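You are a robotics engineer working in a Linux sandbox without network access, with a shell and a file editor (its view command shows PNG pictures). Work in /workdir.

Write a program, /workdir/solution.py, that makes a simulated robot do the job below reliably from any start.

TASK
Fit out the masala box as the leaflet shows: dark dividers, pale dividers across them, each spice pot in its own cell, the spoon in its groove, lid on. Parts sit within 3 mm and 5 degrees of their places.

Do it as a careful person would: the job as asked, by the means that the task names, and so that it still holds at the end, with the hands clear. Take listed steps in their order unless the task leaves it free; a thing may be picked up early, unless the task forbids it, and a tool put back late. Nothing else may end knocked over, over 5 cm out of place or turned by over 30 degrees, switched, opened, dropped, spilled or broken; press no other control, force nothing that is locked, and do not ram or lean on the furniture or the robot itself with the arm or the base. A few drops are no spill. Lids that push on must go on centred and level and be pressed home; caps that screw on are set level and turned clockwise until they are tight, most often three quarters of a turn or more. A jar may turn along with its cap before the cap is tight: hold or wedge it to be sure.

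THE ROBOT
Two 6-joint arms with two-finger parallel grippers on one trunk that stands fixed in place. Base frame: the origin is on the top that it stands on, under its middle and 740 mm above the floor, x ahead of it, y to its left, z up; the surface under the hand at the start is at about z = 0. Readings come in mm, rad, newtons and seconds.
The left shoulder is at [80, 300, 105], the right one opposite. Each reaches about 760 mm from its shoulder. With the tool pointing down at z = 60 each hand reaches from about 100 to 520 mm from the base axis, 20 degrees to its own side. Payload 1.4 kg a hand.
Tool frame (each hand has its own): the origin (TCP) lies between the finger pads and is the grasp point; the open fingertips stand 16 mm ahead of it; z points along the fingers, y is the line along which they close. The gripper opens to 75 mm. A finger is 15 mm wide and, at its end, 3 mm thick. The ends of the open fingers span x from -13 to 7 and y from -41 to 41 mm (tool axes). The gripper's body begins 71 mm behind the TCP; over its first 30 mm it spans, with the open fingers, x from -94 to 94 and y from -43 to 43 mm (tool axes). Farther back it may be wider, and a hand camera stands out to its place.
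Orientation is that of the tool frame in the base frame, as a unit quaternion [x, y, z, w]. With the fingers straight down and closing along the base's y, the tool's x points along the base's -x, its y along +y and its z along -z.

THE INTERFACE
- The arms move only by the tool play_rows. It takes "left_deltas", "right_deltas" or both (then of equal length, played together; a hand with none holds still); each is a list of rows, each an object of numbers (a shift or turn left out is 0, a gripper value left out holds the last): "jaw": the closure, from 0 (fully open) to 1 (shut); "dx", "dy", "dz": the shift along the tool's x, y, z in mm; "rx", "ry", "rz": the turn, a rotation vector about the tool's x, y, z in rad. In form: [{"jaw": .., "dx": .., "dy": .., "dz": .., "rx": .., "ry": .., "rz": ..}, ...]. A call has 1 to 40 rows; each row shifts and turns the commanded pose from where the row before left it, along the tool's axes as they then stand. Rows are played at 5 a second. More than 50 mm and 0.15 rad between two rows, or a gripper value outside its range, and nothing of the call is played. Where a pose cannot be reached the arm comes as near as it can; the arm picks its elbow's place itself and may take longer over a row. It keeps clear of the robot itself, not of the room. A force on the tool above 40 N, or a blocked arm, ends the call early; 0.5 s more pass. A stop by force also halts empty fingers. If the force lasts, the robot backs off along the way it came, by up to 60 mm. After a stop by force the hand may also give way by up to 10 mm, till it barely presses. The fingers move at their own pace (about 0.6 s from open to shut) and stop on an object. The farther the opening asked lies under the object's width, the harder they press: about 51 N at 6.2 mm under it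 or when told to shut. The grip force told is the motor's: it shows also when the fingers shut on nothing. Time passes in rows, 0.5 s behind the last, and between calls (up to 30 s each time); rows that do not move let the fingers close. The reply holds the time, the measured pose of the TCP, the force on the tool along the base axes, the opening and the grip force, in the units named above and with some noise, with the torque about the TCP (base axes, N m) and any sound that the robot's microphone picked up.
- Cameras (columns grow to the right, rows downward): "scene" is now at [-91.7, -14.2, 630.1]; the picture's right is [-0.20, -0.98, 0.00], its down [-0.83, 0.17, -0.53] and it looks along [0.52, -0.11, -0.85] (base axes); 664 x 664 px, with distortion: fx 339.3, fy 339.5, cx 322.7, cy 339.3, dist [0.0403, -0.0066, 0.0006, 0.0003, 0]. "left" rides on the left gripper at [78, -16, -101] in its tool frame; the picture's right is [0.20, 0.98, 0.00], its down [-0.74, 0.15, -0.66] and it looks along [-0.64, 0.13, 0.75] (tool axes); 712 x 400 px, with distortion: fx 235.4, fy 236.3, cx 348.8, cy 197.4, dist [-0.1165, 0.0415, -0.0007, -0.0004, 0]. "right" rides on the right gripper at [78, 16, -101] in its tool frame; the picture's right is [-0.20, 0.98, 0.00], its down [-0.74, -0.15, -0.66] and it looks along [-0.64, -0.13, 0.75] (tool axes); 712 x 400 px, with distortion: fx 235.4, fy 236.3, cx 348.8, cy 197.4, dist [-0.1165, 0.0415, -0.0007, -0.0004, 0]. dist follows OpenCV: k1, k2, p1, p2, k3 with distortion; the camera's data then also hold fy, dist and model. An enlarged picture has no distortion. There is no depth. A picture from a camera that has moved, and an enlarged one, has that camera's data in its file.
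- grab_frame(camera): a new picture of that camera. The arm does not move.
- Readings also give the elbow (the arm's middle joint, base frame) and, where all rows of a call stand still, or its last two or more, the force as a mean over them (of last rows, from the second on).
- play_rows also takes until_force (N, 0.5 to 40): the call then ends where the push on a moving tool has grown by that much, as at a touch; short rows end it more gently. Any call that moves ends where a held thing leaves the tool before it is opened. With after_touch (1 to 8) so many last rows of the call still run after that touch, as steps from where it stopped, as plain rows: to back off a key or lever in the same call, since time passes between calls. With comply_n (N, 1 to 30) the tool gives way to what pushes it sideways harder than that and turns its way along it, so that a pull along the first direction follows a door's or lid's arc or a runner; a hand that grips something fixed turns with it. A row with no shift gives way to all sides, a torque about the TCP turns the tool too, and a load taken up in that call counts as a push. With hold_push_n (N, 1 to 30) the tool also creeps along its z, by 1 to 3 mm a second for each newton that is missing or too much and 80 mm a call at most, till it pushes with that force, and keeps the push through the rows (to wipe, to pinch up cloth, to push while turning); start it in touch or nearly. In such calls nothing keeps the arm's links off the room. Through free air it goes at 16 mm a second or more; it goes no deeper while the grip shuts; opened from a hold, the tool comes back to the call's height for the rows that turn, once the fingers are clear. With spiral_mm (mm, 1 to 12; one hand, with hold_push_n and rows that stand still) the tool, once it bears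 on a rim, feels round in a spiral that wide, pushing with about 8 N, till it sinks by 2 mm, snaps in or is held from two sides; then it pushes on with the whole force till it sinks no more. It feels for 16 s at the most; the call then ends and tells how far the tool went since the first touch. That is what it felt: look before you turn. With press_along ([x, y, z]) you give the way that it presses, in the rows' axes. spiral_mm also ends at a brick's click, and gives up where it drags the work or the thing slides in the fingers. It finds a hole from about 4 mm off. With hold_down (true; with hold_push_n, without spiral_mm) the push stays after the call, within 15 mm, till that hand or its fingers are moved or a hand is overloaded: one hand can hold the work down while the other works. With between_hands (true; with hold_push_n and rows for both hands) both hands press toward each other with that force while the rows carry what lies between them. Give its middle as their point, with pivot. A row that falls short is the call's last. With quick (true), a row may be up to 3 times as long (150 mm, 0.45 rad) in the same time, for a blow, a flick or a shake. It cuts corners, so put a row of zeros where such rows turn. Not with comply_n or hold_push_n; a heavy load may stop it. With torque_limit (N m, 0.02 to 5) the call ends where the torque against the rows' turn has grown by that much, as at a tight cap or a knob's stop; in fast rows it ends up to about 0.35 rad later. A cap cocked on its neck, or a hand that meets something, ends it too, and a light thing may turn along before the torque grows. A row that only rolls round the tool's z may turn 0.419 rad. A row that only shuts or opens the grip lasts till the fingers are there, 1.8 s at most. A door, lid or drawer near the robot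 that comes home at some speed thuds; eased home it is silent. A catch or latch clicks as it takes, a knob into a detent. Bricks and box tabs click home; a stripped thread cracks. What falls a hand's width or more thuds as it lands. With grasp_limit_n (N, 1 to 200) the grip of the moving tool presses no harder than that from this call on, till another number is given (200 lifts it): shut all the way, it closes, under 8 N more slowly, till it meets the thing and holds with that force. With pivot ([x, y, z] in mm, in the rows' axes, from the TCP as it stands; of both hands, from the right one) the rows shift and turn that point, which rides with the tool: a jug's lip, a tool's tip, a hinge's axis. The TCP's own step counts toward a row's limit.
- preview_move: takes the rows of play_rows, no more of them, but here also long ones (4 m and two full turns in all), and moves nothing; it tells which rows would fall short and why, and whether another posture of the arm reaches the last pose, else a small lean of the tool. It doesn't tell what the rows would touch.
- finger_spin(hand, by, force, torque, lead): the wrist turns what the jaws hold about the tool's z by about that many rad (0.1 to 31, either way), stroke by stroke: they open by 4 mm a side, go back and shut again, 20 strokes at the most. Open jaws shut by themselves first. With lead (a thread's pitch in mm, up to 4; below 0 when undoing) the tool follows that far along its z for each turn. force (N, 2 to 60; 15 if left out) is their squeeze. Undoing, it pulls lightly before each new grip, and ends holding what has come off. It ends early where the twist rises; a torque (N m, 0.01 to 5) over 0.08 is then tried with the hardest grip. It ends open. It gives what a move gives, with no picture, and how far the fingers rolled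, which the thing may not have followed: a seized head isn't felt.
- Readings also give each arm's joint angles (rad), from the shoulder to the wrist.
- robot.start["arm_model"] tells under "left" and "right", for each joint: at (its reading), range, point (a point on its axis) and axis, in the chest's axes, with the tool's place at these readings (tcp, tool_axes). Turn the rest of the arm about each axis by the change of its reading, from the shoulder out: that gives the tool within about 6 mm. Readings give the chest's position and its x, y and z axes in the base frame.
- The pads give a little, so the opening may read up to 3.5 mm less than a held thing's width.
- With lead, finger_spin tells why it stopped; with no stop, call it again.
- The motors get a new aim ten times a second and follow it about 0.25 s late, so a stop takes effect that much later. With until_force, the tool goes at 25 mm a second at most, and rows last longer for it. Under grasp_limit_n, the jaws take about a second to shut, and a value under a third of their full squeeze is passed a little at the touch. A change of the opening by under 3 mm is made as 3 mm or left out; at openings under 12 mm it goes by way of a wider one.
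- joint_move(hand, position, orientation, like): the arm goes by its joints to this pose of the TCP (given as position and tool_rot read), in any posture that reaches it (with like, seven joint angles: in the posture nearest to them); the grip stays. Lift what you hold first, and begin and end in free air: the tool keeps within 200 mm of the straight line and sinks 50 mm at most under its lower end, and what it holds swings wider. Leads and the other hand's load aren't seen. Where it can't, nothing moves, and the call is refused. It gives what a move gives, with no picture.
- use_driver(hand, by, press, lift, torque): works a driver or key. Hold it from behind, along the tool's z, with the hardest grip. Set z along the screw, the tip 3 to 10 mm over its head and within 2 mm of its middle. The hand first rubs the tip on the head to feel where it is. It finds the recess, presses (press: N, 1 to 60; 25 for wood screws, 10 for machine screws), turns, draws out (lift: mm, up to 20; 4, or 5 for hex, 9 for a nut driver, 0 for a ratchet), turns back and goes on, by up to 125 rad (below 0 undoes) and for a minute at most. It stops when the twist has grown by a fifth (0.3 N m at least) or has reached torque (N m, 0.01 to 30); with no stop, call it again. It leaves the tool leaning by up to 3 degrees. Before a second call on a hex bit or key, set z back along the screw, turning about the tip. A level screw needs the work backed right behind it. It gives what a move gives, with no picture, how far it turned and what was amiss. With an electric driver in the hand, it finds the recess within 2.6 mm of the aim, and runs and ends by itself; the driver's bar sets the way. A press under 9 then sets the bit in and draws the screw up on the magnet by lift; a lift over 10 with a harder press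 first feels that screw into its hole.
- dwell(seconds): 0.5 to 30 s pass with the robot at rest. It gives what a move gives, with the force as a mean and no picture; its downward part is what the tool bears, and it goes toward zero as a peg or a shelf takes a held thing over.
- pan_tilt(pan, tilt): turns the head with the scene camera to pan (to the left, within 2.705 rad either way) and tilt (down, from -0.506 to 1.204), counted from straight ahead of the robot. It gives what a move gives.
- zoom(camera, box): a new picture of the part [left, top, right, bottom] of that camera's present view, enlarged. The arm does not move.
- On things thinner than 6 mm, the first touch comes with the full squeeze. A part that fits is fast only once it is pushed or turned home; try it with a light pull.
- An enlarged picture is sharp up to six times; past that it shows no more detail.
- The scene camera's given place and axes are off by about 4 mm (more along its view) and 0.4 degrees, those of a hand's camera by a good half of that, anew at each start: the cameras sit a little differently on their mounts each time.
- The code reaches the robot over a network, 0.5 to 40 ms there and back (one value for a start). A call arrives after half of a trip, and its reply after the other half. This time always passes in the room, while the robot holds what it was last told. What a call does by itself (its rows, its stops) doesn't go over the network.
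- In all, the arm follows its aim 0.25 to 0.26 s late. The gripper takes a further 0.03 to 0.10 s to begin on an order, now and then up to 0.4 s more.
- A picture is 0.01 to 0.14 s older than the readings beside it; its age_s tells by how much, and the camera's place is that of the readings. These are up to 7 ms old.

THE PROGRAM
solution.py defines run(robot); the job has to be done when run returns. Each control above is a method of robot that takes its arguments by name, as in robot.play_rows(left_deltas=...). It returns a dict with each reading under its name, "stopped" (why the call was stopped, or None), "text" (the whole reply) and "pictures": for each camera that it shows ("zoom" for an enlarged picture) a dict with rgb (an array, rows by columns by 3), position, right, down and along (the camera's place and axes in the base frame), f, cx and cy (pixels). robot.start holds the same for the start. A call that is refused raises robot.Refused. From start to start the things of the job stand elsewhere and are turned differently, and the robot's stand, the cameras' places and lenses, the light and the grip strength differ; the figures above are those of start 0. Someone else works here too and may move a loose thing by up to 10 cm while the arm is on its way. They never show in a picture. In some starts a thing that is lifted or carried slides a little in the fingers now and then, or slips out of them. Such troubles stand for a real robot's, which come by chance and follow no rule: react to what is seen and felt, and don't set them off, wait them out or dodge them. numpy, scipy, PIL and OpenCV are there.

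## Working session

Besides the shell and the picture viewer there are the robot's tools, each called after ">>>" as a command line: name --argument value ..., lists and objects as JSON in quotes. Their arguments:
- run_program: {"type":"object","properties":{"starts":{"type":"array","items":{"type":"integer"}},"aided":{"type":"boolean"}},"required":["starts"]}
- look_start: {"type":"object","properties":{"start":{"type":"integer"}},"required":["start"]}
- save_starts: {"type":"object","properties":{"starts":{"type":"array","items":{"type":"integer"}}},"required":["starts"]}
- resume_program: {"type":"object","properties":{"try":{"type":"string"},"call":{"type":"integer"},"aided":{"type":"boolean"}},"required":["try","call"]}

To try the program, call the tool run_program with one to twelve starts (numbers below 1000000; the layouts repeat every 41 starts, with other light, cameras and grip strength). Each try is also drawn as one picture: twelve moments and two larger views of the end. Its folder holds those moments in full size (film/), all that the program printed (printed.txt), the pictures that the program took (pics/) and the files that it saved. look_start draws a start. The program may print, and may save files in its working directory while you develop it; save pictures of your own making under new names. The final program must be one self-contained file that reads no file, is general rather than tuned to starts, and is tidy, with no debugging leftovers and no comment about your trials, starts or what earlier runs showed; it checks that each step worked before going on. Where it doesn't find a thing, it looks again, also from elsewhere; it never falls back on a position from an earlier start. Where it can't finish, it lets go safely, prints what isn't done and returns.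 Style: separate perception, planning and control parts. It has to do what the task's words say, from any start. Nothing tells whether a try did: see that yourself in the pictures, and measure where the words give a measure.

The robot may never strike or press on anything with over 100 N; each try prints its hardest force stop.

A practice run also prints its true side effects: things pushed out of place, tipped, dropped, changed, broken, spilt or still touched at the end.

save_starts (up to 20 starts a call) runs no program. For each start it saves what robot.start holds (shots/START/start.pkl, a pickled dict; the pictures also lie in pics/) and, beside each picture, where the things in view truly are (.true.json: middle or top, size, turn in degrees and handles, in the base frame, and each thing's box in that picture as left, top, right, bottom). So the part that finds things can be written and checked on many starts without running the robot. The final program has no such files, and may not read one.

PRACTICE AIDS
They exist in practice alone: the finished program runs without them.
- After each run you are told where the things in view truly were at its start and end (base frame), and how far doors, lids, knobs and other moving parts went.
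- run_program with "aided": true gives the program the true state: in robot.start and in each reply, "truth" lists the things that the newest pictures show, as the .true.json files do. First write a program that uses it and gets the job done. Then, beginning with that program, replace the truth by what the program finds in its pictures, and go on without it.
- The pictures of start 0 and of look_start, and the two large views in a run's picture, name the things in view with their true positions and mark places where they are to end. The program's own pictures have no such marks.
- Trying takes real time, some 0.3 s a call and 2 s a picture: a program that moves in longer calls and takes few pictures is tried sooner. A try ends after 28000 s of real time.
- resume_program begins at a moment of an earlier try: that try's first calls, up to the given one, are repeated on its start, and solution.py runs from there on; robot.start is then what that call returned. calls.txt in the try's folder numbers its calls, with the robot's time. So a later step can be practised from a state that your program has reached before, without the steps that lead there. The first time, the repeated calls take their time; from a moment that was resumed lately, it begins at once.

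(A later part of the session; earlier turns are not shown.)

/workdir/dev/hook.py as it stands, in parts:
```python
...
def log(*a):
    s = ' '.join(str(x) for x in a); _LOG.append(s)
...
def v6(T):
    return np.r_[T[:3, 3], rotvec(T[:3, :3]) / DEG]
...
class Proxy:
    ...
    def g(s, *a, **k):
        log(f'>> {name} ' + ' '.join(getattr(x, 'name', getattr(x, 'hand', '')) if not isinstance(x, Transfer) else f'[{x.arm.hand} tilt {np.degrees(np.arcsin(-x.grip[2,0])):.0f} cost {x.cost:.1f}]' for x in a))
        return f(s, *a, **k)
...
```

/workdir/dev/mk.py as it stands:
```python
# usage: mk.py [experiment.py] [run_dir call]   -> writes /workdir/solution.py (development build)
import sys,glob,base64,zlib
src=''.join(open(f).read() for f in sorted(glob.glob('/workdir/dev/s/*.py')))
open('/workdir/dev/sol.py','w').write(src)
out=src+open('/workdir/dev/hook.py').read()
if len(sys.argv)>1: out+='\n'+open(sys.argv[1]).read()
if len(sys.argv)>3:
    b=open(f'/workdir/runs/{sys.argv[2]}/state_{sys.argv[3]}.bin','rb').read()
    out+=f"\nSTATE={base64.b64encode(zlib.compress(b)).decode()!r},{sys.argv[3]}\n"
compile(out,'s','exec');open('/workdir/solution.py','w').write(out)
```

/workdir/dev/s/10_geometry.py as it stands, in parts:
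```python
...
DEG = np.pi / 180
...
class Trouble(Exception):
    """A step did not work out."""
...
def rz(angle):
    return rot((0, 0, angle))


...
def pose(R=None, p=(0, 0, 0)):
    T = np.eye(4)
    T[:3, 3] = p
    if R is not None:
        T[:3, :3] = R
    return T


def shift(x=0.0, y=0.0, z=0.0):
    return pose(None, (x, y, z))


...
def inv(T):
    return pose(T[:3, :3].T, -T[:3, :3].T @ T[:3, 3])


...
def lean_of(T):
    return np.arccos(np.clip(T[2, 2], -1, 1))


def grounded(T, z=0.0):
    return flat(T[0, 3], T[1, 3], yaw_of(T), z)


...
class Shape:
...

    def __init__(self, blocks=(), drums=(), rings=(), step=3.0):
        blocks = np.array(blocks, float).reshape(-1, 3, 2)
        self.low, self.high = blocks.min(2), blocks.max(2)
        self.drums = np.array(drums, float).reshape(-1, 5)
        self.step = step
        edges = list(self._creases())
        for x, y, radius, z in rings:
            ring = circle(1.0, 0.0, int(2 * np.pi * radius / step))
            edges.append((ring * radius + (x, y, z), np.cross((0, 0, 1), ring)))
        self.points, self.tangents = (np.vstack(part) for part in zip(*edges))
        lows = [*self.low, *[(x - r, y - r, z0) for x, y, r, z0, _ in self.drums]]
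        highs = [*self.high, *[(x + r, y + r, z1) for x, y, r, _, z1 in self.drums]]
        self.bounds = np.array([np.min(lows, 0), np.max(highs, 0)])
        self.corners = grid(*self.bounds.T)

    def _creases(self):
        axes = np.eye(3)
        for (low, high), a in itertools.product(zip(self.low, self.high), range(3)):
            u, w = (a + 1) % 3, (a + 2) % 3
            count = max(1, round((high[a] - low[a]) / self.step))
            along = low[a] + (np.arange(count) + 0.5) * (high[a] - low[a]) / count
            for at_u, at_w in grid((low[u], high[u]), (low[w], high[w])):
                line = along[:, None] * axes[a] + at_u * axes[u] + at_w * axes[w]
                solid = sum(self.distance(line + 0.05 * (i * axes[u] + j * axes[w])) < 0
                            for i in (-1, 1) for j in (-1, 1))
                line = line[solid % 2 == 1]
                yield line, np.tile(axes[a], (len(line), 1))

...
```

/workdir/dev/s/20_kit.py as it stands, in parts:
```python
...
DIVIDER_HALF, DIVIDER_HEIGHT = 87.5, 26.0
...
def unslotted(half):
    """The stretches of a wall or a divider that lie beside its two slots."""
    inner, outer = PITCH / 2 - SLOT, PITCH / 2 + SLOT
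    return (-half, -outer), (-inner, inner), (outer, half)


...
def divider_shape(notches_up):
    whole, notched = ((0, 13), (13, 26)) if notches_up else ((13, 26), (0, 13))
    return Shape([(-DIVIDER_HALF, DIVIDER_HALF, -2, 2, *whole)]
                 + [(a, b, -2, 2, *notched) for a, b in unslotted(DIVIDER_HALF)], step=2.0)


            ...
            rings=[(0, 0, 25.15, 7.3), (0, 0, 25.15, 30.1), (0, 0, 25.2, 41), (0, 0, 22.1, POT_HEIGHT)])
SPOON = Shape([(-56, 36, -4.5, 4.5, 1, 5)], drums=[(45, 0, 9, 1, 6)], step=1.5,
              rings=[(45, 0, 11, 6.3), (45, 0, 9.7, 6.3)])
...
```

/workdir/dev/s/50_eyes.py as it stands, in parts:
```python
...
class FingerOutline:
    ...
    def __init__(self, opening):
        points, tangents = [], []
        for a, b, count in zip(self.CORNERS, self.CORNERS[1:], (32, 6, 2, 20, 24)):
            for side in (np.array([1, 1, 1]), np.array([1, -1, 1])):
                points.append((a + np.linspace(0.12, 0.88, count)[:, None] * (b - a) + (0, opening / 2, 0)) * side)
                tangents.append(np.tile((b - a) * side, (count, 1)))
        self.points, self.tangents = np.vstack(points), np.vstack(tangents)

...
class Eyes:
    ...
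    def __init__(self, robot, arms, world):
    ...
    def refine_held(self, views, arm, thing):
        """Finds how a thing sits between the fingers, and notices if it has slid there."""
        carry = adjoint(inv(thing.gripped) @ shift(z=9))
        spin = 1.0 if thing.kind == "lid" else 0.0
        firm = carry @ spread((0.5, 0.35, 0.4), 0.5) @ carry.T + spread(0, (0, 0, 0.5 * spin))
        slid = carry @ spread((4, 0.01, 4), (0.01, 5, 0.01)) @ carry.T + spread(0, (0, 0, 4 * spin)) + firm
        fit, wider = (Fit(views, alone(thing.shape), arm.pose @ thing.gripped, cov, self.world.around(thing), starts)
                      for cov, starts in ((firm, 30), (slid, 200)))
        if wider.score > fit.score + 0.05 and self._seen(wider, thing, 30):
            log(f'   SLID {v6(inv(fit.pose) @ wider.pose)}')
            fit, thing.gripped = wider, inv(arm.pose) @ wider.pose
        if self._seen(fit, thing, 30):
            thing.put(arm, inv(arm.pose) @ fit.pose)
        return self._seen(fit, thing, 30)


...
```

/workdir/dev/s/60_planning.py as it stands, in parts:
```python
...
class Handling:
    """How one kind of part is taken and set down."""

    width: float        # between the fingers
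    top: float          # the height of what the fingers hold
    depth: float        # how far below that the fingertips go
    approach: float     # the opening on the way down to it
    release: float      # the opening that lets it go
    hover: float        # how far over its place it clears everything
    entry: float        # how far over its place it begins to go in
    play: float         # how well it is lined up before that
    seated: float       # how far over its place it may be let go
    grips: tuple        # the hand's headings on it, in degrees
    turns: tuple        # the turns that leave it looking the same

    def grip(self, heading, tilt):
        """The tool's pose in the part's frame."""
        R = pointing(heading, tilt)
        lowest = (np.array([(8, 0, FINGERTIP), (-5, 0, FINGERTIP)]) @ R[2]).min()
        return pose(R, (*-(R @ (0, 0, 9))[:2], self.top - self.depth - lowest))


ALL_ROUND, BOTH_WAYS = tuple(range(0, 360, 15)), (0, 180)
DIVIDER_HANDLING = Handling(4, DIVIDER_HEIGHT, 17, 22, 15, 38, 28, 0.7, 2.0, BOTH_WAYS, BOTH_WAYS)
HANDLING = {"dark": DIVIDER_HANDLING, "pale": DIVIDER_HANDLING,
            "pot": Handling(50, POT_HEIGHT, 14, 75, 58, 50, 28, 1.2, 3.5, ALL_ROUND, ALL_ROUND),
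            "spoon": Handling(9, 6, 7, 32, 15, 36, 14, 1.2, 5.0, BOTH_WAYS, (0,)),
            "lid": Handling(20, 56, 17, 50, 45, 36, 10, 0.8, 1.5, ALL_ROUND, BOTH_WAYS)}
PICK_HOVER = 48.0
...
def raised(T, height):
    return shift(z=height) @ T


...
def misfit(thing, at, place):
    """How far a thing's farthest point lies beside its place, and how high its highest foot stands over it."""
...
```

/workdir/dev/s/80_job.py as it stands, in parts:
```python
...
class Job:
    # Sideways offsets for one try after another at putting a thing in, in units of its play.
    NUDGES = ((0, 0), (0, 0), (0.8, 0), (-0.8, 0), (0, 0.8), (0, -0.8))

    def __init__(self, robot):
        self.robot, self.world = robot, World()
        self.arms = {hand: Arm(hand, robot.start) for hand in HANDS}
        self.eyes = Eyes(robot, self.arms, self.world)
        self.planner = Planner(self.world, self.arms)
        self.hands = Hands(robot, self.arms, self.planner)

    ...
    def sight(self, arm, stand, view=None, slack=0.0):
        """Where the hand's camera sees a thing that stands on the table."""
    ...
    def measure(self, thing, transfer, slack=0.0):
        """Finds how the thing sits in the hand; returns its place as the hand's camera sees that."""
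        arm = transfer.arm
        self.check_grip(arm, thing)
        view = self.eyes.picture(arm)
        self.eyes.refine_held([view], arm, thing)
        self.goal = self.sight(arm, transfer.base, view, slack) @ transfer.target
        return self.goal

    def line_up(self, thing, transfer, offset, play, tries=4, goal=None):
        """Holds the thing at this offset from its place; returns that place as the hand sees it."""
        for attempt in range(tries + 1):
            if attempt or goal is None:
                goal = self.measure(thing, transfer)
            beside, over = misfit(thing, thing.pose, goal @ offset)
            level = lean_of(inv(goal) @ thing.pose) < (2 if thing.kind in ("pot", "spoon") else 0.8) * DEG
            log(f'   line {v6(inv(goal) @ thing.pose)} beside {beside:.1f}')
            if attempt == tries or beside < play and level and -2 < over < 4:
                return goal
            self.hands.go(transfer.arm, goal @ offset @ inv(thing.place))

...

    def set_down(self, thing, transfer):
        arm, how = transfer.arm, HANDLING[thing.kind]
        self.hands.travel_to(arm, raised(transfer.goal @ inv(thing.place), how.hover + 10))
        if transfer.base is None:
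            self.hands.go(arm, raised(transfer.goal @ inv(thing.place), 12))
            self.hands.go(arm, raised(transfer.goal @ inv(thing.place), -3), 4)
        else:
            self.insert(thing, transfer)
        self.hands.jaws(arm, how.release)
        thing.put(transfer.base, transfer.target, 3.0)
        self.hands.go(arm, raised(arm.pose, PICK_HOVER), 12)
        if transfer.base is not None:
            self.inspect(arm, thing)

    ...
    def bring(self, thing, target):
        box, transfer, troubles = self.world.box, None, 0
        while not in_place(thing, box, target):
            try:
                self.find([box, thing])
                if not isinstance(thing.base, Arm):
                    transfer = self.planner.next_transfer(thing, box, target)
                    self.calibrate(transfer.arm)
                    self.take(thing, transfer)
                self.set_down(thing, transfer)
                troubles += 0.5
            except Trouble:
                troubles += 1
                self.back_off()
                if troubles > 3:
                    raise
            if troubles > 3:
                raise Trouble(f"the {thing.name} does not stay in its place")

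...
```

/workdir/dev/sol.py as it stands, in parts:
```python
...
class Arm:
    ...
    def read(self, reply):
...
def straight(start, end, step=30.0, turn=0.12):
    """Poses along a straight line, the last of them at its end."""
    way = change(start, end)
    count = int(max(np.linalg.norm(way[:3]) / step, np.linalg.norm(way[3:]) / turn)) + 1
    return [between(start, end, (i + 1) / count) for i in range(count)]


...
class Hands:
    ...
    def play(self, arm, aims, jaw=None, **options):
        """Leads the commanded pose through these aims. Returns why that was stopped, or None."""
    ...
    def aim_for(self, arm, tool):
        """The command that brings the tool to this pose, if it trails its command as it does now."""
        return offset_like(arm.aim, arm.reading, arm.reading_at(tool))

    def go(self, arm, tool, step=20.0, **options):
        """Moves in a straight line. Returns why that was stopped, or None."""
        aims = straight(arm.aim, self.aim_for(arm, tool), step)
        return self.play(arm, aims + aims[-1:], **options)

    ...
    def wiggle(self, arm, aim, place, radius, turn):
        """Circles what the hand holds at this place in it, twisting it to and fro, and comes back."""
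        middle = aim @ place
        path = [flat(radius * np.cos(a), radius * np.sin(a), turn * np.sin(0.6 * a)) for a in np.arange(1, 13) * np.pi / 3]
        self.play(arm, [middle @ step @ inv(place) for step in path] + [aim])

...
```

```bash
cd /workdir/runs/013_start0; grep -E '^(>> take|!!|==|   sink|   inspect|   line|   SLID)' log.txt | cut -c1-120 | head -64;  awk '/== checkpoint.*pale/{f++} f==2' log.txt | grep -E 'fit.*PALE|sink|SLID' | cut -c1-180 | sed -n '1,24p'
```

```text
== checkpoint call 23 dark divider
>> take dark divider [left tilt 30 cost 4.4]
   line [-1.1  5.6 52.1  0.5 -0.6  0.5] beside 6.4
   line [-0.9 -1.5 27.4 -0.5  0.2 -0.5] beside 2.3
   line [ 1.1  0.2 34.8  0.1 -0.2 -0.4] beside 1.1
   line [ 0.4 -0.5 26.5 -0.1  0.  -0. ] beside 0.5
   line [-0.3 -1.  29.1 -0.1  0.2 -0. ] beside 1.0
   sink to 22: over 25.5 limit 26.5 off [ 0.9 -0.4 25.4  0.  -0.1 -0.1] F [ 5.4 -6.5  0.3]
   sink to -4: over 0.1 limit 2.0 off [ 0.5 -0.6 -0.4 -0.1  0.3 -0.1] F [ 2.7 -4.3  1.4]
   inspect dark divider [-0.2 -0.2 -0.1 -0.1  0.1 -0. ]
== checkpoint call 55 dark divider
>> take dark divider [right tilt 30 cost 4.8]
   line [ 1.7  1.8 52.6  0.1  0.1  0.2] beside 2.1
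   line [ 0.3 -1.6 31.6  0.1  0.2  0.1] beside 1.8
   line [-0.4  0.4 27.3  0.3 -0.  -0. ] beside 0.4
   line [-0.7  0.2 29.   0.1 -0.1 -0.1] beside 0.7
   line [-0.6 -0.  30.7  0.2 -0.1 -0. ] beside 0.6
   sink to 22: over 26.8 limit 26.5 off [-0.2 -0.8 26.7 -0.3 -0.1  0. ] F [ 2.1 -0.7  0.5]
   sink to 22: over 25.8 limit 26.5 off [ 0.2  0.2 25.6 -0.2 -0.1  0.1] F [-5.7  0.1 -2.6]
   SLID [-1.5 -0.1  0.8 -0.3 -0.7  0.1]
   sink to -4: over 2.0 limit 2.0 off [-1.5 -0.2  0.8 -0.9 -0.8  0.2] F [-0.7  0.4  1.5]
   sink to -4: over 2.0 limit 2.0 off [-1.1 -0.6  0.7 -1.  -0.8  0.1] F [5.4 0.2 2.7]
   inspect dark divider [-0.1 -0.2  0.1  0.2  0.1 -0.2]
== checkpoint call 94 pale divider
>> take pale divider [right tilt 23 cost 3.0]
   line [-0.8  0.4 48.1 -0.1  0.4  0.3] beside 0.9
   line [ 1.   0.8 36.3  0.4 -0.5 -0.1] beside 1.0
   line [-0.6 -0.1 30.   0.1  0.1 -0.1] beside 0.6
   sink to 22: over 21.9 limit 26.5 off [ 0.3  0.2 21.9  0.1  0.  -0.1] F [0.6 0.7 0.7]
   sink to -4: over 0.6 limit 2.0 off [ 0.8 -0.2  0.4 -0.2 -0.1 -0.2] F [-0.1 -0.9  5.4]
   inspect pale divider [ 0.3 -0.   1.   0.1 -0.3 -0.2]
== checkpoint call 115 pale divider
>> take pale divider [right tilt 16 cost 2.9]
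   SLID [-1.9  0.3  1.7 -0.2 -0.4  0. ]
   line [-3.8  0.9 49.1 -0.6 -0.   0.5] beside 3.9
   line [ 1.1 -1.2 35.7  0.2 -0.6 -0.1] beside 1.4
   line [ 1.1 -1.  30.5  0.2 -0.3 -0.1] beside 1.2
   line [ 1.2 -0.6 30.8 -0.  -0.1 -0.2] beside 1.2
   line [ 0.5  0.8 30.8  0.  -0.1 -0.2] beside 1.1
   sink to 22: over 30.0 limit 26.5 off [ 1.4  1.1 29.1  0.1 -0.6 -0.1] F [0.8 1.4 3.5]
   sink to 22: over 30.0 limit 26.5 off [ 1.7  0.6 28.6  0.2 -0.9  0.3] F [0.9 1.2 3.5]
   sink to 22: over 30.0 limit 26.5 off [ 1.3  0.4 27.9  0.3 -1.3  0.2] F [ 0.1 -0.9  2.1]
   line [-1.9 -0.3 33.2 -0.1 -0.1 -0.1] beside 1.9
   line [-1.2  0.2 30.4 -0.2  0.3 -0.1] beside 1.2
   line [-0.6  1.1 31.2 -0.   0.3 -0. ] beside 1.2
   line [ 0.2  0.2 31.5  0.   0.3 -0. ] beside 0.2
   sink to 22: over 28.4 limit 26.5 off [ 2.2  0.9 27.2  0.3 -0.8 -0. ] F [2.  0.6 4.3]
   sink to 22: over 28.4 limit 26.5 off [ 2.3  0.5 26.2  0.5 -1.4  0.1] F [ 2.3 -0.7  2. ]
   sink to 22: over 28.3 limit 26.5 off [ 2.3  0.7 25.5  0.7 -1.8 -0.1] F [1.9 0.9 1. ]
   line [ 1.6  1.1 34.   0.2 -0.5 -0.1] beside 1.2
   line [ 0.5  0.6 31.9  0.1 -0.  -0.1] beside 0.7
   sink to 22: over 28.2 limit 26.5 off [ 2.3  0.6 27.5  0.2 -0.4 -0.1] F [0.9 1.6 2.5]
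   sink to 22: over 28.2 limit 26.5 off [ 2.4  0.1 26.5  0.4 -1.1  0.4] F [6.7 3.1 3.3]
   sink to 22: over 28.1 limit 26.5 off [ 2.5  0.4 25.8  0.5 -1.5 -0.2] F [-2.6 -1.9  0.1]
   line [ 0.4 -0.7 33.7 -0.3 -0.  -0.2] beside 1.0
   line [-1.   0.3 31.7  0.1  0.3  0.2] beside 0.7
   sink to 22: over 27.0 limit 26.5 off [-0.9  0.3 26.9  0.2  0.   0.1] F [2.2 1.2 3.9]
   sink to 22: over 26.6 limit 26.5 off [-1.1  0.5 26.3  0.4 -0.2 -0.1] F [-3.2 -1.9  2.2]
   SLID [ 1.4  0.1  0.6  0.3 -2.7  0.4]
   sink to 22: over 31.2 limit 26.5 off [ 0.2  0.3 27.1  0.6 -2.7  0.6] F [-0.4  0.5  2.2]
   line [ 0.6  0.5 32.3  0.6 -2.5  0.6] beside 0.9
   line [-1.1  1.  33.3 -0.2 -0.3  0.3] beside 1.1
   line [-0.2  0.7 31.  -0.3  0.   0.1] beside 0.3
   sink to 22: over 30.1 limit 26.5 off [-0.5  0.7 29.8 -0.1  0.2 -0.1] F [-0.3  1.   4.9]
   fit110 PALE sc=0.84 n=117 moved=[-0.3 -0.4  0.1 -0.1  0.   0. ] at=[ 384.9 -125.9   53.7   -0.2    0.7] err(rel box)=[ 0.5 -1.3  0.7] tilt 1
   fit111 PALE sc=0.90 n=112 moved=[-2.2 -0.2  1.8 -0.3 -0.4  0. ] at=[ 383.  -125.6   55.4   -0.2    0.8] err(rel box)=[-1.5 -1.   2.4] tilt 1
   SLID [-1.9  0.3  1.7 -0.2 -0.4  0. ]
   fit113 PALE sc=0.89 n=112 moved=[ 0.  -0.   0.  -0.1  0.  -0. ] at=[ 387.4 -126.9   41.2   -0.6    0.5] err(rel box)=[-2.3  0.5  1.2] tilt 0
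   fit114 PALE sc=0.89 n=112 moved=[-0.5  0.   0.3 -0.1 -0.1  0. ] at=[ 386.8 -126.9   41.5   -0.6    0.6] err(rel box)=[-2.8  0.5  1.5] tilt 0
   fit116 PALE sc=0.89 n=112 moved=[ 0.  -0.   0.1 -0.1  0.  -0. ] at=[ 386.7 -125.4   36.5   -0.5    0.2] err(rel box)=[-2.4  1.2  2.5] tilt 0
   fit117 PALE sc=0.89 n=113 moved=[ 0.2  0.   0.4 -0.1 -0.3  0. ] at=[ 386.8 -125.3   36.9   -0.5    0.5] err(rel box)=[-2.3  1.3  2.9] tilt 0
   fit119 PALE sc=0.89 n=112 moved=[ 0.  -0.   0.  -0.1  0.  -0. ] at=[ 386.9 -125.    36.8   -0.6    0.1] err(rel box)=[-2.5 -0.7  1.8] tilt 0
   fit120 PALE sc=0.89 n=112 moved=[-0.6  0.   0.3 -0.1 -0.1  0. ] at=[ 386.2 -125.    37.    -0.5    0.2] err(rel box)=[-3.2 -0.6  2. ] tilt 0
   fit122 PALE sc=0.89 n=112 moved=[ 0.1 -0.   0.1 -0.1  0.  -0. ] at=[ 386.2 -123.8   36.7   -0.6    0.1] err(rel box)=[-2.3 -0.4  1.7] tilt 0
   fit123 PALE sc=0.90 n=112 moved=[-1.  -0.   0.2 -0.1  0.1 -0. ] at=[ 385.2 -123.8   36.9   -0.6    0.1] err(rel box)=[-3.3 -0.4  1.9] tilt 0
   fit125 PALE sc=0.87 n=112 moved=[-0.  -0.1 -0.1 -0.1 -0.1 -0.1] at=[ 386.9 -124.4   34.8   -0.6    0.6] err(rel box)=[-2.7 -0.8  1.8] tilt 1
   fit126 PALE sc=0.88 n=113 moved=[ 0.2 -0.   0.3 -0.  -1.1  0. ] at=[ 387.1 -124.3   35.2   -0.4    1.5] err(rel box)=[-2.7 -0.8  2.2] tilt 1
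   sink to 22: over 30.0 limit 26.5 off [ 1.4  1.1 29.1  0.1 -0.6 -0.1] F [0.8 1.4 3.5]
   fit128 PALE sc=0.88 n=112 moved=[ 0.1 -0.   0.  -0.1 -0.1 -0.2] at=[ 387.4 -125.2   34.2   -0.4    0.8] err(rel box)=[-2.1 -0.8  1.2] tilt 1
   fit129 PALE sc=0.89 n=112 moved=[ 0.8  0.   0.5 -0.  -1.2  0. ] at=[ 388.1 -125.1   34.7   -0.2    1.9] err(rel box)=[-1.7 -0.8  1.6] tilt 1
   sink to 22: over 30.0 limit 26.5 off [ 1.7  0.6 28.6  0.2 -0.9  0.3] F [0.9 1.2 3.5]
   fit131 PALE sc=0.87 n=112 moved=[ 0.1 -0.1 -0.  -0.1 -0.2 -0.2] at=[ 386.6 -124.3   33.5   -0.2    1.3] err(rel box)=[-3.   1.4  1.5] tilt 1
   fit132 PALE sc=0.88 n=112 moved=[ 0.7  0.   0.4  0.  -1.3  0. ] at=[ 387.3 -124.2   34.    -0.     2.5] err(rel box)=[-2.6  1.4  1.9] tilt 1
   sink to 22: over 30.0 limit 26.5 off [ 1.3  0.4 27.9  0.3 -1.3  0.2] F [ 0.1 -0.9  2.1]
   fit134 PALE sc=0.87 n=112 moved=[ 0.1 -0.  -0.  -0.1 -0.1 -0.1] at=[ 383.6 -124.6   38.7   -0.6    0.2] err(rel box)=[-2.5  1.1  1.7] tilt 0
   fit135 PALE sc=0.89 n=113 moved=[ 0.7  0.   0.3 -0.1 -1.1  0. ] at=[ 384.2 -124.6   39.    -0.4    1. ] err(rel box)=[-2.1  1.1  2. ] tilt 0
   fit137 PALE sc=0.87 n=112 moved=[ 0.1 -0.   0.  -0.1 -0.1 -0.1] at=[ 384.9 -124.9   36.5   -0.6    0.5] err(rel box)=[-1.3 -0.6  2.5] tilt 0
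   fit138 PALE sc=0.87 n=113 moved=[ 0.5  0.   0.3 -0.1 -0.9  0. ] at=[ 385.2 -124.8   36.8   -0.4    0.6] err(rel box)=[-1.1 -0.5  2.8] tilt 0
```

```bash
cd /workdir/runs/013_start0; n=$(awk '/== checkpoint.*pale/{f++} f==2' log.txt | grep -B30 -m1 'fit110' | grep -E '^#.*grab' | tail -1); echo $n; ls pics | wc -l; python3 - <<'EOF'
import cv2,glob,re,numpy as np
a=cv2.imread('f0111_PALE.jpg')
L=[l for l in open('log.txt') if l.startswith('#') and ('grab_frame' in l or 'zoom' in l) or 'fit111 ' in l]
k=[i for i,l in enumerate(L) if 'fit111 ' in l][0]
f=sorted(g for g in glob.glob('pics/*.png') if not g.startswith('pics/000'))[k-1];print(f)
b=cv2.imread(f);b=(255*(b/255.)**.6).astype(np.uint8)
o=np.hstack([cv2.resize(i[0:200,240:420],None,fx=3.5,fy=3.5,interpolation=cv2.INTER_CUBIC) for i in (a,b)])
cv2.imwrite('/workdir/dev/a.png',o)
EOF
```

```text
#126 t=0.0 grab_frame ['right']
470
pics/147_right.png
```

View /workdir/dev/a.png

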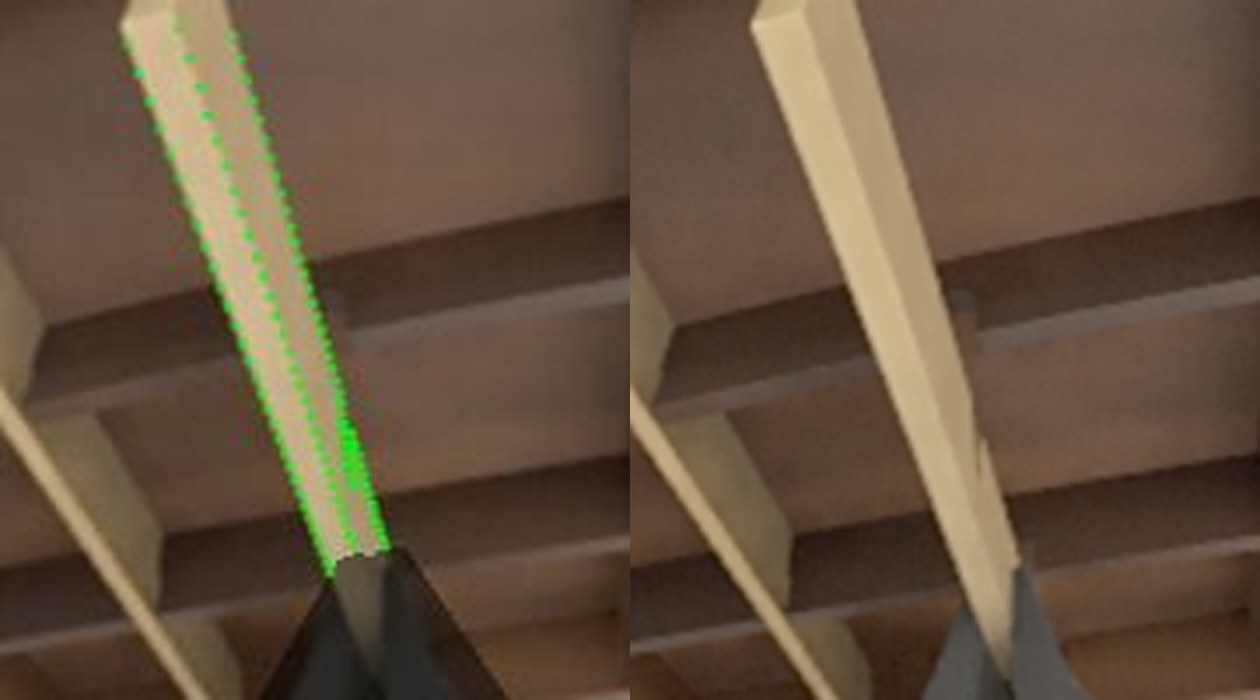

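```bash
cd /workdir/dev; python3 - <<'EOF'
p='s/10_geometry.py';s=open(p).read()
s=s.replace("count = max(1, round((high[a] - low[a]) / self.step))","count = max(fewest, round((high[a] - low[a]) / self.step))")
s=s.replace("def __init__(self, blocks=(), drums=(), rings=(), step=3.0):","def __init__(self, blocks=(), drums=(), rings=(), step=3.0, fewest=1):")
s=s.replace("list(self._creases())","list(self._creases(fewest))").replace("def _creases(self):","def _creases(self, fewest):")
open(p,'w').write(s)
p='s/20_kit.py';s=open(p).read()
s=s.replace("for a, b in unslotted(DIVIDER_HALF)], step=2.0)","for a, b in unslotted(DIVIDER_HALF)], step=2.0, fewest=7)")
s=s.replace("drums=[(45, 0, 9, 1, 6)], step=1.5,","drums=[(45, 0, 9, 1, 6)], step=1.5, fewest=4,")
open(p,'w').write(s)

p='s/60_planning.py';s=open(p).read()
s=s.replace('''    turns: tuple        # the turns that leave it looking the same
''','''    turns: tuple        # the turns that leave it looking the same
    off_centre: float = 0.0     # how far towards the camera it is held, so that its end is in view
''')
s=s.replace('''        return pose(R, (*-(R @ (0, 0, 9))[:2], self.top - self.depth - lowest))''','''        middle = -rz(heading)[:, 0] * self.off_centre * (1 - 0.62 * max(0, tilt)) - R @ (0, 0, 9)
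        return pose(R, (*middle[:2], self.top - self.depth - lowest))''')
s=s.replace("22, 15, 38, 28, 0.7, 2.0, BOTH_WAYS, BOTH_WAYS)","22, 15, 38, 28, 1.1, 4.0, BOTH_WAYS, BOTH_WAYS, 12)")
s=s.replace("50, 28, 1.2, 3.5,","50, 28, 1.6, 4.0,").replace("36, 14, 1.2, 5.0","36, 14, 1.6, 5.0").replace("36, 10, 0.8, 1.5,","36, 10, 1.2, 1.5,")
open(p,'w').write(s)

p='s/50_eyes.py';s=open(p).read()
s=s.replace("if wider.score > fit.score + 0.05 and","if wider.score > fit.score + 0.07 and")
open(p,'w').write(s)

p='s/80_job.py';s=open(p).read()
a=s.index("    def line_up(self");b=s.index("    def set_down(self")
s=s[:a]+'''    def line_up(self, thing, transfer, offset, play, tries=3):
        """Holds the thing at about this offset from its place; returns that place as the hand sees it."""
        for attempt in range(tries + 1):
            goal = self.measure(thing, transfer)
            beside, over = misfit(thing, thing.pose, goal @ offset)
            level = lean_of(inv(goal) @ thing.pose) < (2 if thing.kind in ("pot", "spoon") else 0.9) * DEG
            log(f'   line {v6(inv(goal) @ thing.pose)} beside {beside:.1f}')
            if attempt == tries or beside < play and level and -4 < over < 5:
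                return goal
            spare = np.clip(over, -2, 3) if attempt else 0
            self.hands.go(transfer.arm, goal @ offset @ shift(z=spare) @ inv(thing.place))

    def sink(self, thing, transfer, goal, height, limit):
        """Lowers the thing to this height over the goal, wiggling it if it stays above the limit.

        Returns its place as the hand then sees it, or None if it did not come down.
        """
        arm = transfer.arm
        home = self.hands.aim_for(arm, goal @ shift(z=(inv(goal) @ thing.pose)[2, 3]) @ inv(thing.place))
        down = raised(home, height - (inv(goal) @ thing.pose)[2, 3])
        self.hands.play(arm, straight(home, down, 3.0) + [down])
        for wiggles in (1, 2, 0):
            goal = self.measure(thing, transfer, 1.0)
            over = misfit(thing, thing.pose, goal)[1]
            log(f'   sink to {height}: over {over:.1f} limit {limit} off {v6(inv(goal) @ thing.pose)} F {arm.force}')
            if over < limit or not wiggles:
                return goal if over < limit else None
            back = goal @ inv(grounded(inv(goal) @ thing.pose)) @ inv(goal)
            turn = 0 if thing.kind == "pot" else 0.4 * DEG * wiggles
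            self.hands.wiggle(arm, raised(back @ arm.aim, -1.5), thing.place, 0.8 + 0.5 * wiggles, turn)

    def insert(self, thing, transfer):
        arm, how = transfer.arm, HANDLING[thing.kind]
        if how.hover > how.entry + 12:
            goal = self.line_up(thing, transfer, shift(z=how.hover + 8), 4, 2)
            self.hands.go(arm, goal @ shift(z=how.entry + 6) @ inv(thing.place), 8)
        for nudge in self.NUDGES:
            aside = shift(*np.multiply(nudge, how.play))
            goal = self.line_up(thing, transfer, aside @ shift(z=how.entry + 6), how.play)
            above = arm.aim
            goal = self.sink(thing, transfer, goal @ aside, how.entry - 7, how.entry - 2)
            if goal is not None and self.sink(thing, transfer, goal, -4, how.seated) is not None:
                return
            self.hands.play(arm, straight(arm.aim, above, 6) + [above])
        raise Trouble(f"the {thing.name} does not go in")

'''+s[b:]
s=s.replace("        self.goal = self.sight(arm, transfer.base, view, slack) @ transfer.target\n        return self.goal","        return self.sight(arm, transfer.base, view, slack) @ transfer.target")
s=s.replace("                if troubles > 3:\n                    raise\n","                if troubles > 1:\n                    raise\n")
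s=s.replace("NUDGES = ((0, 0), (0, 0), (0.8, 0), (-0.8, 0), (0, 0.8), (0, -0.8))","NUDGES = ((0, 0), (0, 0), (0.8, 0), (-0.8, 0))")
open(p,'w').write(s)
EOF
python3 mk.py
```

```text
(no output)
```

>>> run_program --starts '[0,8]' --aided true

```text
start 0: the program ran to its end; ended at 587 s after 469 calls; force stops 0; side effects: none; picture: runs/014_start0/film.png
truly, at the start (base frame, mm): wooden masala box middle [369.0, -158.0, 17.0], turned -91.0 degrees; dark divider middle [441.0, 98.0, 19.0], turned 9.0 degrees; pale divider middle [450.0, 43.0, 19.0], turned 9.0 degrees; dark divider middle [446.0, 70.0, 19.0], turned 9.0 degrees; pale divider middle [455.0, 15.0, 19.0], turned 9.0 degrees; yellow turmeric pot middle [104.0, -153.0, 21.0], turned 123.0 degrees; red chilli pot middle [203.0, 40.0, 21.0], turned -93.0 degrees; green cardamom pot middle [149.0, -452.0, 21.0], turned 129.0 degrees; black mustard pot middle [619.0, 171.0, 21.0], turned 142.0 degrees; white salt pot middle [305.0, 198.0, 21.0], turned 161.0 degrees; brown cumin pot middle [205.0, -313.0, 21.0], turned 161.0 degrees; orange mace pot middle [343.0, 339.0, 21.0], turned 31.0 degrees; pink rose petal pot middle [86.0, 122.0, 21.0], turned 58.0 degrees; beige sesame pot middle [290.0, 99.0, 21.0], turned 94.0 degrees; little wooden spice spoon middle [193.0, -209.0, 16.0], turned -70.0 degrees; glazed masala box lid middle [427.0, -430.0, 28.0], turned 15.0 degrees
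truly, at the end (base frame, mm): wooden masala box middle [372.0, -158.0, 17.0], turned -91.0 degrees; dark divider middle [359.0, -157.0, 19.0], turned -91.0 degrees; pale divider middle [387.0, -187.0, 19.0], turned -1.0 degrees; dark divider middle [417.0, -158.0, 19.0], turned 89.0 degrees; pale divider middle [388.0, -129.0, 19.0], turned -1.0 degrees; yellow turmeric pot middle [448.0, -101.0, 27.0], turned 107.0 degrees; red chilli pot middle [446.0, -158.0, 27.0], turned -94.0 degrees; green cardamom pot middle [446.0, -217.0, 27.0], turned 114.0 degrees; black mustard pot middle [389.0, -101.0, 27.0], turned 127.0 degrees; white salt pot middle [390.0, -158.0, 27.0], turned -38.0 degrees; brown cumin pot middle [387.0, -217.0, 27.0], turned -109.0 degrees; orange mace pot middle [331.0, -101.0, 27.0], turned -15.0 degrees; pink rose petal pot middle [330.0, -157.0, 27.0], turned -78.0 degrees; beige sesame pot middle [330.0, -215.0, 27.0], turned 78.0 degrees; little wooden spice spoon middle [282.0, -155.0, 24.0], turned -91.0 degrees; glazed masala box lid middle [371.0, -158.0, 52.0], turned 89.0 degrees
calls 469 real 734s

start 8: the program ran to its end; ended at 87 s after 77 calls; force stops 0; side effects: none; picture: runs/014_start8/film.png
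truly, at the start (base frame, mm): wooden masala box middle [428.0, -52.0, 17.0], turned -93.0 degrees; dark divider middle [429.0, 161.0, 19.0], turned -2.0 degrees; pale divider middle [427.0, 105.0, 19.0], turned -2.0 degrees; dark divider middle [428.0, 133.0, 19.0], turned -2.0 degrees; pale divider middle [426.0, 77.0, 19.0], turned -2.0 degrees; yellow turmeric pot middle [250.0, -260.0, 21.0], turned 113.0 degrees; red chilli pot middle [526.0, 243.0, 21.0], turned 79.0 degrees; green cardamom pot middle [231.0, -383.0, 21.0], turned -96.0 degrees; black mustard pot middle [269.0, 420.0, 21.0], turned -159.0 degrees; white salt pot middle [408.0, 385.0, 21.0], turned 4.0 degrees; brown cumin pot middle [149.0, -192.0, 21.0], turned -122.0 degrees; orange mace pot middle [417.0, 217.0, 21.0], turned -2.0 degrees; pink rose petal pot middle [125.0, 99.0, 21.0], turned -112.0 degrees; beige sesame pot middle [269.0, 126.0, 21.0], turned 12.0 degrees; little wooden spice spoon middle [247.0, -96.0, 16.0], turned -124.0 degrees; glazed masala box lid middle [405.0, -294.0, 28.0], turned -4.0 degrees
truly, at the end (base frame, mm): wooden masala box middle [428.0, -53.0, 17.0], turned -93.0 degrees; dark divider middle [473.0, -55.0, 19.0], turned -93.0 degrees; pale divider middle [427.0, 112.0, 19.0], turned -2.0 degrees; dark divider middle [428.0, 138.0, 19.0], turned -2.0 degrees; pale divider middle [426.0, 84.0, 19.0], turned -2.0 degrees; yellow turmeric pot middle [250.0, -260.0, 21.0], turned 113.0 degrees; red chilli pot middle [526.0, 243.0, 21.0], turned 79.0 degrees; green cardamom pot middle [231.0, -383.0, 21.0], turned -96.0 degrees; black mustard pot middle [269.0, 420.0, 21.0], turned -159.0 degrees; white salt pot middle [408.0, 385.0, 21.0],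 turned 4.0 degrees; brown cumin pot middle [149.0, -192.0, 21.0], turned -122.0 degrees; orange mace pot middle [417.0, 217.0, 21.0], turned -2.0 degrees; pink rose petal pot middle [125.0, 99.0, 21.0], turned -112.0 degrees; beige sesame pot middle [269.0, 126.0, 21.0], turned 12.0 degrees; little wooden spice spoon middle [247.0, -96.0, 16.0], turned -124.0 degrees; glazed masala box lid middle [405.0, -294.0, 28.0], turned -4.0 degrees
Traceback (most recent call last):
  File "solution.py", line 1821, in run
    try: globals().get('experiment', _run)(r)
         ~~~~~~~~~~~~~~~~~~~~~~~~~~~~~~~~~^^^
  File "solution.py", line 1723, in run
    job.bring(thing, target)
    ~~~~~~~~~^^^^^^^^^^^^^^^
  File "solution.py", line 1790, in g
    return f(s, *a, **k)
  File "solution.py", line 1693, in bring
    self.find([box, thing])
    ~~~~~~~~~^^^^^^^^^^^^^^
  File "solution.py", line 1550, in find
    raise Trouble(f"the {thing.name} is nowhere to be seen")
<run_path>.Trouble: the dark divider is nowhere to be seen

calls 77 real 119s
```

View /workdir/runs/014_start0/film.png

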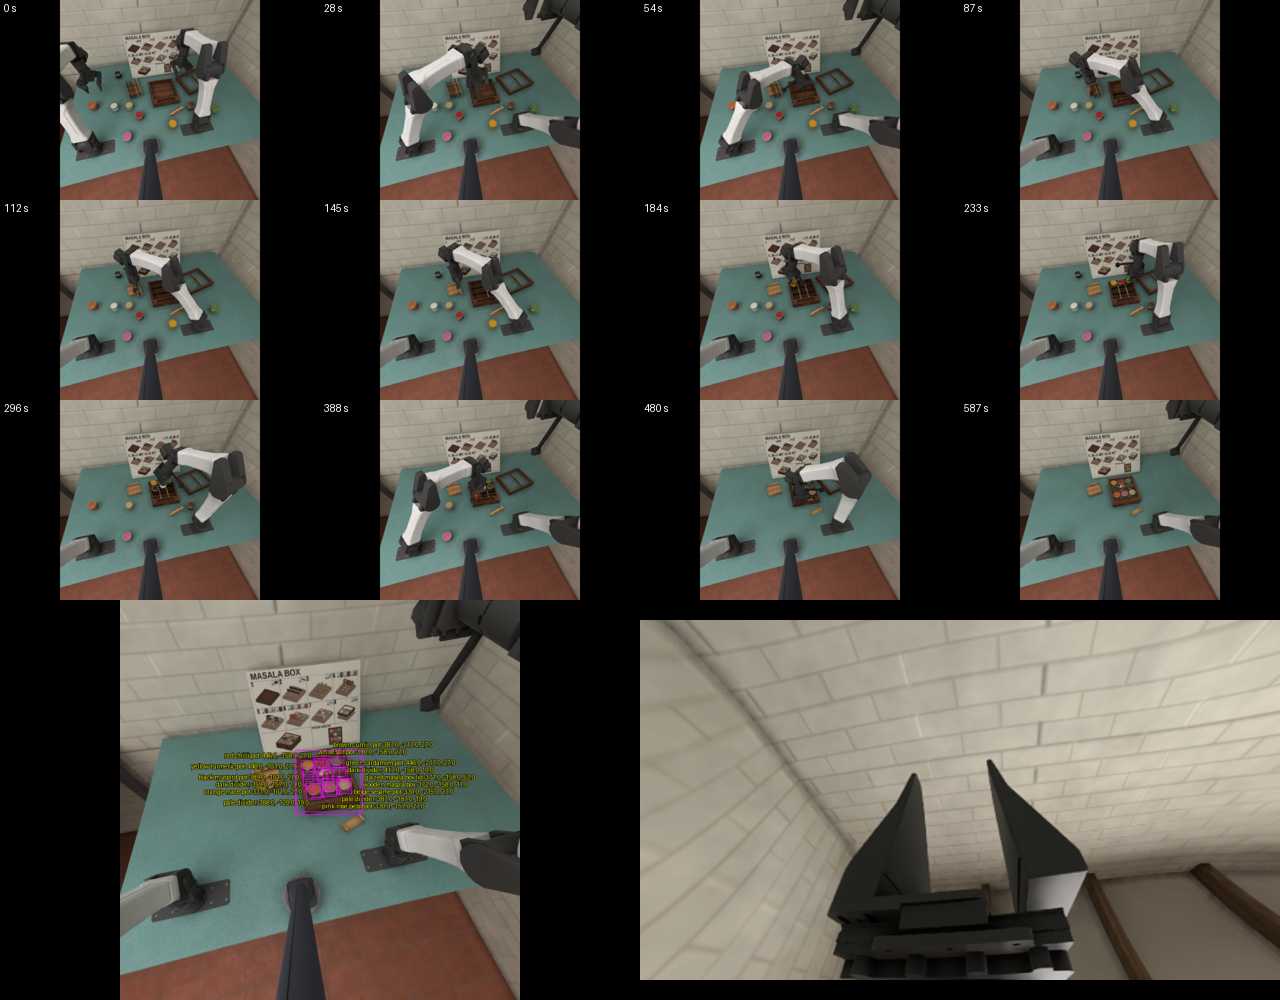

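```bash
cd /workdir/runs; cat > ../dev/sm.py <<'EOF'
# compact summary of runs
import sys,re,glob
for pat in sys.argv[1:]:
  for d in sorted(glob.glob(f'/workdir/runs/{pat}*')):
    try: L=open(d+'/log.txt').read().split('\n')
    except Exception: print(d,'no log');continue
    o=d.split('/')[-1]+': '
    for l in L:
        if l.startswith('== check'): w=l.split();o+=f' |{w[4] if len(w)>4 else ""}@{w[3]} '
        elif l.startswith('>> take'): m=re.search(r'\[(\w)\w+ tilt (\S+)',l);o+=m[1]+m[2]+' '
        elif l.startswith('   line'): o+='.'
        elif l.startswith('   sink'): m=re.search(r'over (\S+) limit (\S+)',l);o+='v' if float(m[1])<float(m[2]) else 'x'
        elif l.startswith('   SLID'): o+='S'
        elif l.startswith('!!'): o+='{'+l[11:]+'}'
        elif 'STOPPED' in l: o+='{STOP '+l.split('STOPPED')[1][:60]+'}'
        elif ' TXT ' in l: o+='{'+l.split(' TXT ')[1][:70]+'}'
    print(o)
EOF
python3 ../dev/sm.py 014; sed -n '/== checkpoint call.*dark/,$p' 014_start8/log.txt | sed -n '/inspect left/,$p' | cut -c1-170 | head -34
```

```text
014_start0:  |dark@23 l30 ....xxvv |dark@58 r30 ...vv |pale@86 r23 ....xxx.vv |pale@117 r16 ...xvv |yellow@141 r16 ..vv |red@160 r8 S..vv |green@180 r0 .S..vv |black@200 l30 ...Svv |white@223 r30 ...Svvr8 ..vv |brown@267 r16 ...vv |orange@287 l16 ...vv |pink@310 r8 S...vv |beige@335 r16 ..vv |spoon@356 r0 ....vv |lid@381 r8 ....vxxx.vxxx.vxSxx....vxxx{the lid does not go in}...vxxx..vx
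014_start8:  |dark@29 l30 ....xxvv |dark@62 l16 {the divider rack is not where it was}{the dark divider is nowhere to be seen}
>> inspect left dark divider
#62 t=0.0 grab_frame ['left']
   fit58 BOX+1 sc=0.72 n=1072 moved=[ 0.5 -0.  -0.3  0.  -0.1  0.1] at=[426.1 -52.2  -0.3 -92.6   0.1]
   fit59 DARK sc=0.74 n=210 moved=[ 0.1  0.5 -0.4  1.1  0.  -0. ] at=[471.5 -54.4   5.3 -92.7   1.1]
   inspect dark divider [ 0.1  0.5 -0.4  1.1  0.  -0. ]
== checkpoint call 62 dark divider
>> bring dark divider 
>> calibrate left
>> take dark divider [left tilt 16 cost 2.4]
#63 t=72.3 play_rows l n=20 jaw=[0.71]  p=[415.3 127.3  83.6] F=[-0.2  0.  -2.3] op=22.1 g=0.1
#64 t=0.0 grab_frame ['left']
   fit60 RACK+3 sc=0.65 n=1142 moved=[-0.2  2.  -0.9  0.2  0.  -0.1] at=[425.8 125.2  -0.9  -1.1   0.2]
#65 t=73.4 play_rows l n=2 jaw=[]  p=[416.6 131.7  66.5] F=[ 0.7 -0.4  0.1] op=22.1 g=0.0
#66 t=0.0 grab_frame ['left']
   fit61 RACK+3 sc=0.65 n=1108 moved=[-0.  -0.3 -0.8  0.2 -0.  -0.1] at=[425.9 124.7  -0.8  -1.3   0.2]
#67 t=74.5 play_rows l n=2 jaw=[]  p=[418.1 130.4  65.5] F=[-2.3  1.1  0.2] op=22.1 g=0.0
#68 t=75.8 play_rows l n=4 jaw=[]  p=[418.4 130.1  38.4] F=[0.  0.4 1.1] op=22.1 g=0.0
#69 t=76.9 play_rows l n=1 jaw=[1.0]  p=[418.5 131.7  37.1] F=[ 7.6 -4.   2.5] op=3.2 g=52.7
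#70 t=0.0 grab_frame ['left']
   fit62 RACK+3 sc=0.40 n=916 moved=[-0.7  1.7 -0.1  0.2 -0.   0. ] at=[425.3 126.4  -0.1  -1.2   0.2]
   fit63 RACK+3 sc=0.38 n=910 moved=[ 2.   5.6 -0.5  0.  -0.   0. ] at=[428.  130.2  -0.5  -1.2   0. ]
!! TROUBLE the divider rack is not where it was
>> back_off 
#71 t=78.3 play_rows l n=1 jaw=[0.71]  p=[417.5 129.9  36.9] F=[-4.1  2.4  0.4] op=22.1 g=0.1
#72 t=80.0 play_rows l n=6 jaw=[]  p=[417.2 130.8  99.4] F=[-0.3  0.6 -1.4] op=22.1 g=0.0
>> park 
#73 t=84.4 play_rows l n=19 jaw=[]  p=[316.5 297.8 505.1] F=[-0.6  0.4 -0.9] op=22.1 g=0.0
#74 t=0.0 grab_frame ['scene']
#75 t=0.0 zoom ['scene', [209, 246, 320, 357]]
   fit64 RACK+3 sc=0.53 n=1463 moved=[-1.5 -4.5  0.4  0.2  0.2 -1.3] at=[425.5 126.5   0.4  -1.3   0.2]
#76 t=0.0 zoom ['scene', [206, 256, 317, 367]]
   fit65 RACK+3 sc=0.38 n=1471 moved=[ 9.5 -7.4  1.5  0.2 -0.  -1.4] at=[406.5 126.6   1.5  -1.4   0.2]
#77 t=0.0 zoom ['scene', [210, 235, 321, 346]]
   fit66 RACK+3 sc=0.19 n=1472 moved=[-6.4 -4.7 -0.3  0.   0.   4.1] at=[453.6 126.3  -0.3   4.1   0. ]
```

```bash
cd /workdir/runs/014_start8; python3 - <<'EOF'
import cv2,glob,numpy as np,pickle
P=sorted(g for g in glob.glob('pics/*.png') if not g.startswith('pics/000'))
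R=[r for r in pickle.load(open('rec.pkl','rb')) if r[1] in('zoom','grab_frame')]
idx={r[0]:i for i,r in enumerate(R)}
for r in R:
    if r[0]>=36 and r[0]<=75: print(r[0],[(t['centre'][1],t['centre'][2],t['tilt']) for t in r[3]['truth'] if 'divider' in t['name'] and t['centre'][1]>0])
g=lambda n:(255*(cv2.imread(P[idx[n]])/255.)**.6).astype(np.uint8)
a=[cv2.imread(glob.glob(f'f00{k}*')[0]) for k in (61,62)]
o=np.vstack([np.hstack([cv2.resize(i[0:230,180:520],None,fx=2,fy=2,interpolation=cv2.INTER_CUBIC) for i in r]) for r in (a,[g(66),g(70)])])
cv2.imwrite('/workdir/dev/a.png',o)
EOF
```

```text
37 [(161.0, 19.0, 0), (105.0, 19.0, 0), (133.0, 19.0, 0), (77.0, 19.0, 0)]
39 [(161.0, 19.0, 0), (105.0, 19.0, 0), (133.0, 19.0, 0), (77.0, 19.0, 0)]
42 [(163.0, 19.0, 0), (106.0, 19.0, 0), (134.0, 19.0, 0), (78.0, 19.0, 0)]
45 [(107.0, 19.0, 0), (135.0, 19.0, 0), (79.0, 19.0, 0)]
47 [(107.0, 19.0, 0), (135.0, 19.0, 0), (79.0, 19.0, 0)]
49 [(107.0, 19.0, 0), (135.0, 19.0, 0), (79.0, 19.0, 0)]
51 [(107.0, 19.0, 0), (135.0, 19.0, 0), (79.0, 19.0, 0)]
53 [(107.0, 19.0, 0), (135.0, 19.0, 0), (79.0, 19.0, 0)]
55 [(107.0, 19.0, 0), (135.0, 19.0, 0), (79.0, 19.0, 0)]
57 [(107.0, 19.0, 0), (135.0, 19.0, 0), (79.0, 19.0, 0)]
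59 [(107.0, 19.0, 0), (135.0, 19.0, 0), (79.0, 19.0, 0)]
62 [(107.0, 19.0, 0), (135.0, 19.0, 0), (79.0, 19.0, 0)]
64 [(107.0, 19.0, 0), (135.0, 19.0, 0), (79.0, 19.0, 0)]
66 [(107.0, 19.0, 0), (135.0, 19.0, 0), (79.0, 19.0, 0)]
70 [(112.0, 19.0, 9), (138.0, 19.0, 0), (84.0, 19.0, 9)]
74 [(112.0, 19.0, 9), (138.0, 19.0, 0), (84.0, 19.0, 9)]
75 [(112.0, 19.0, 9), (138.0, 19.0, 0), (84.0, 19.0, 9)]
```

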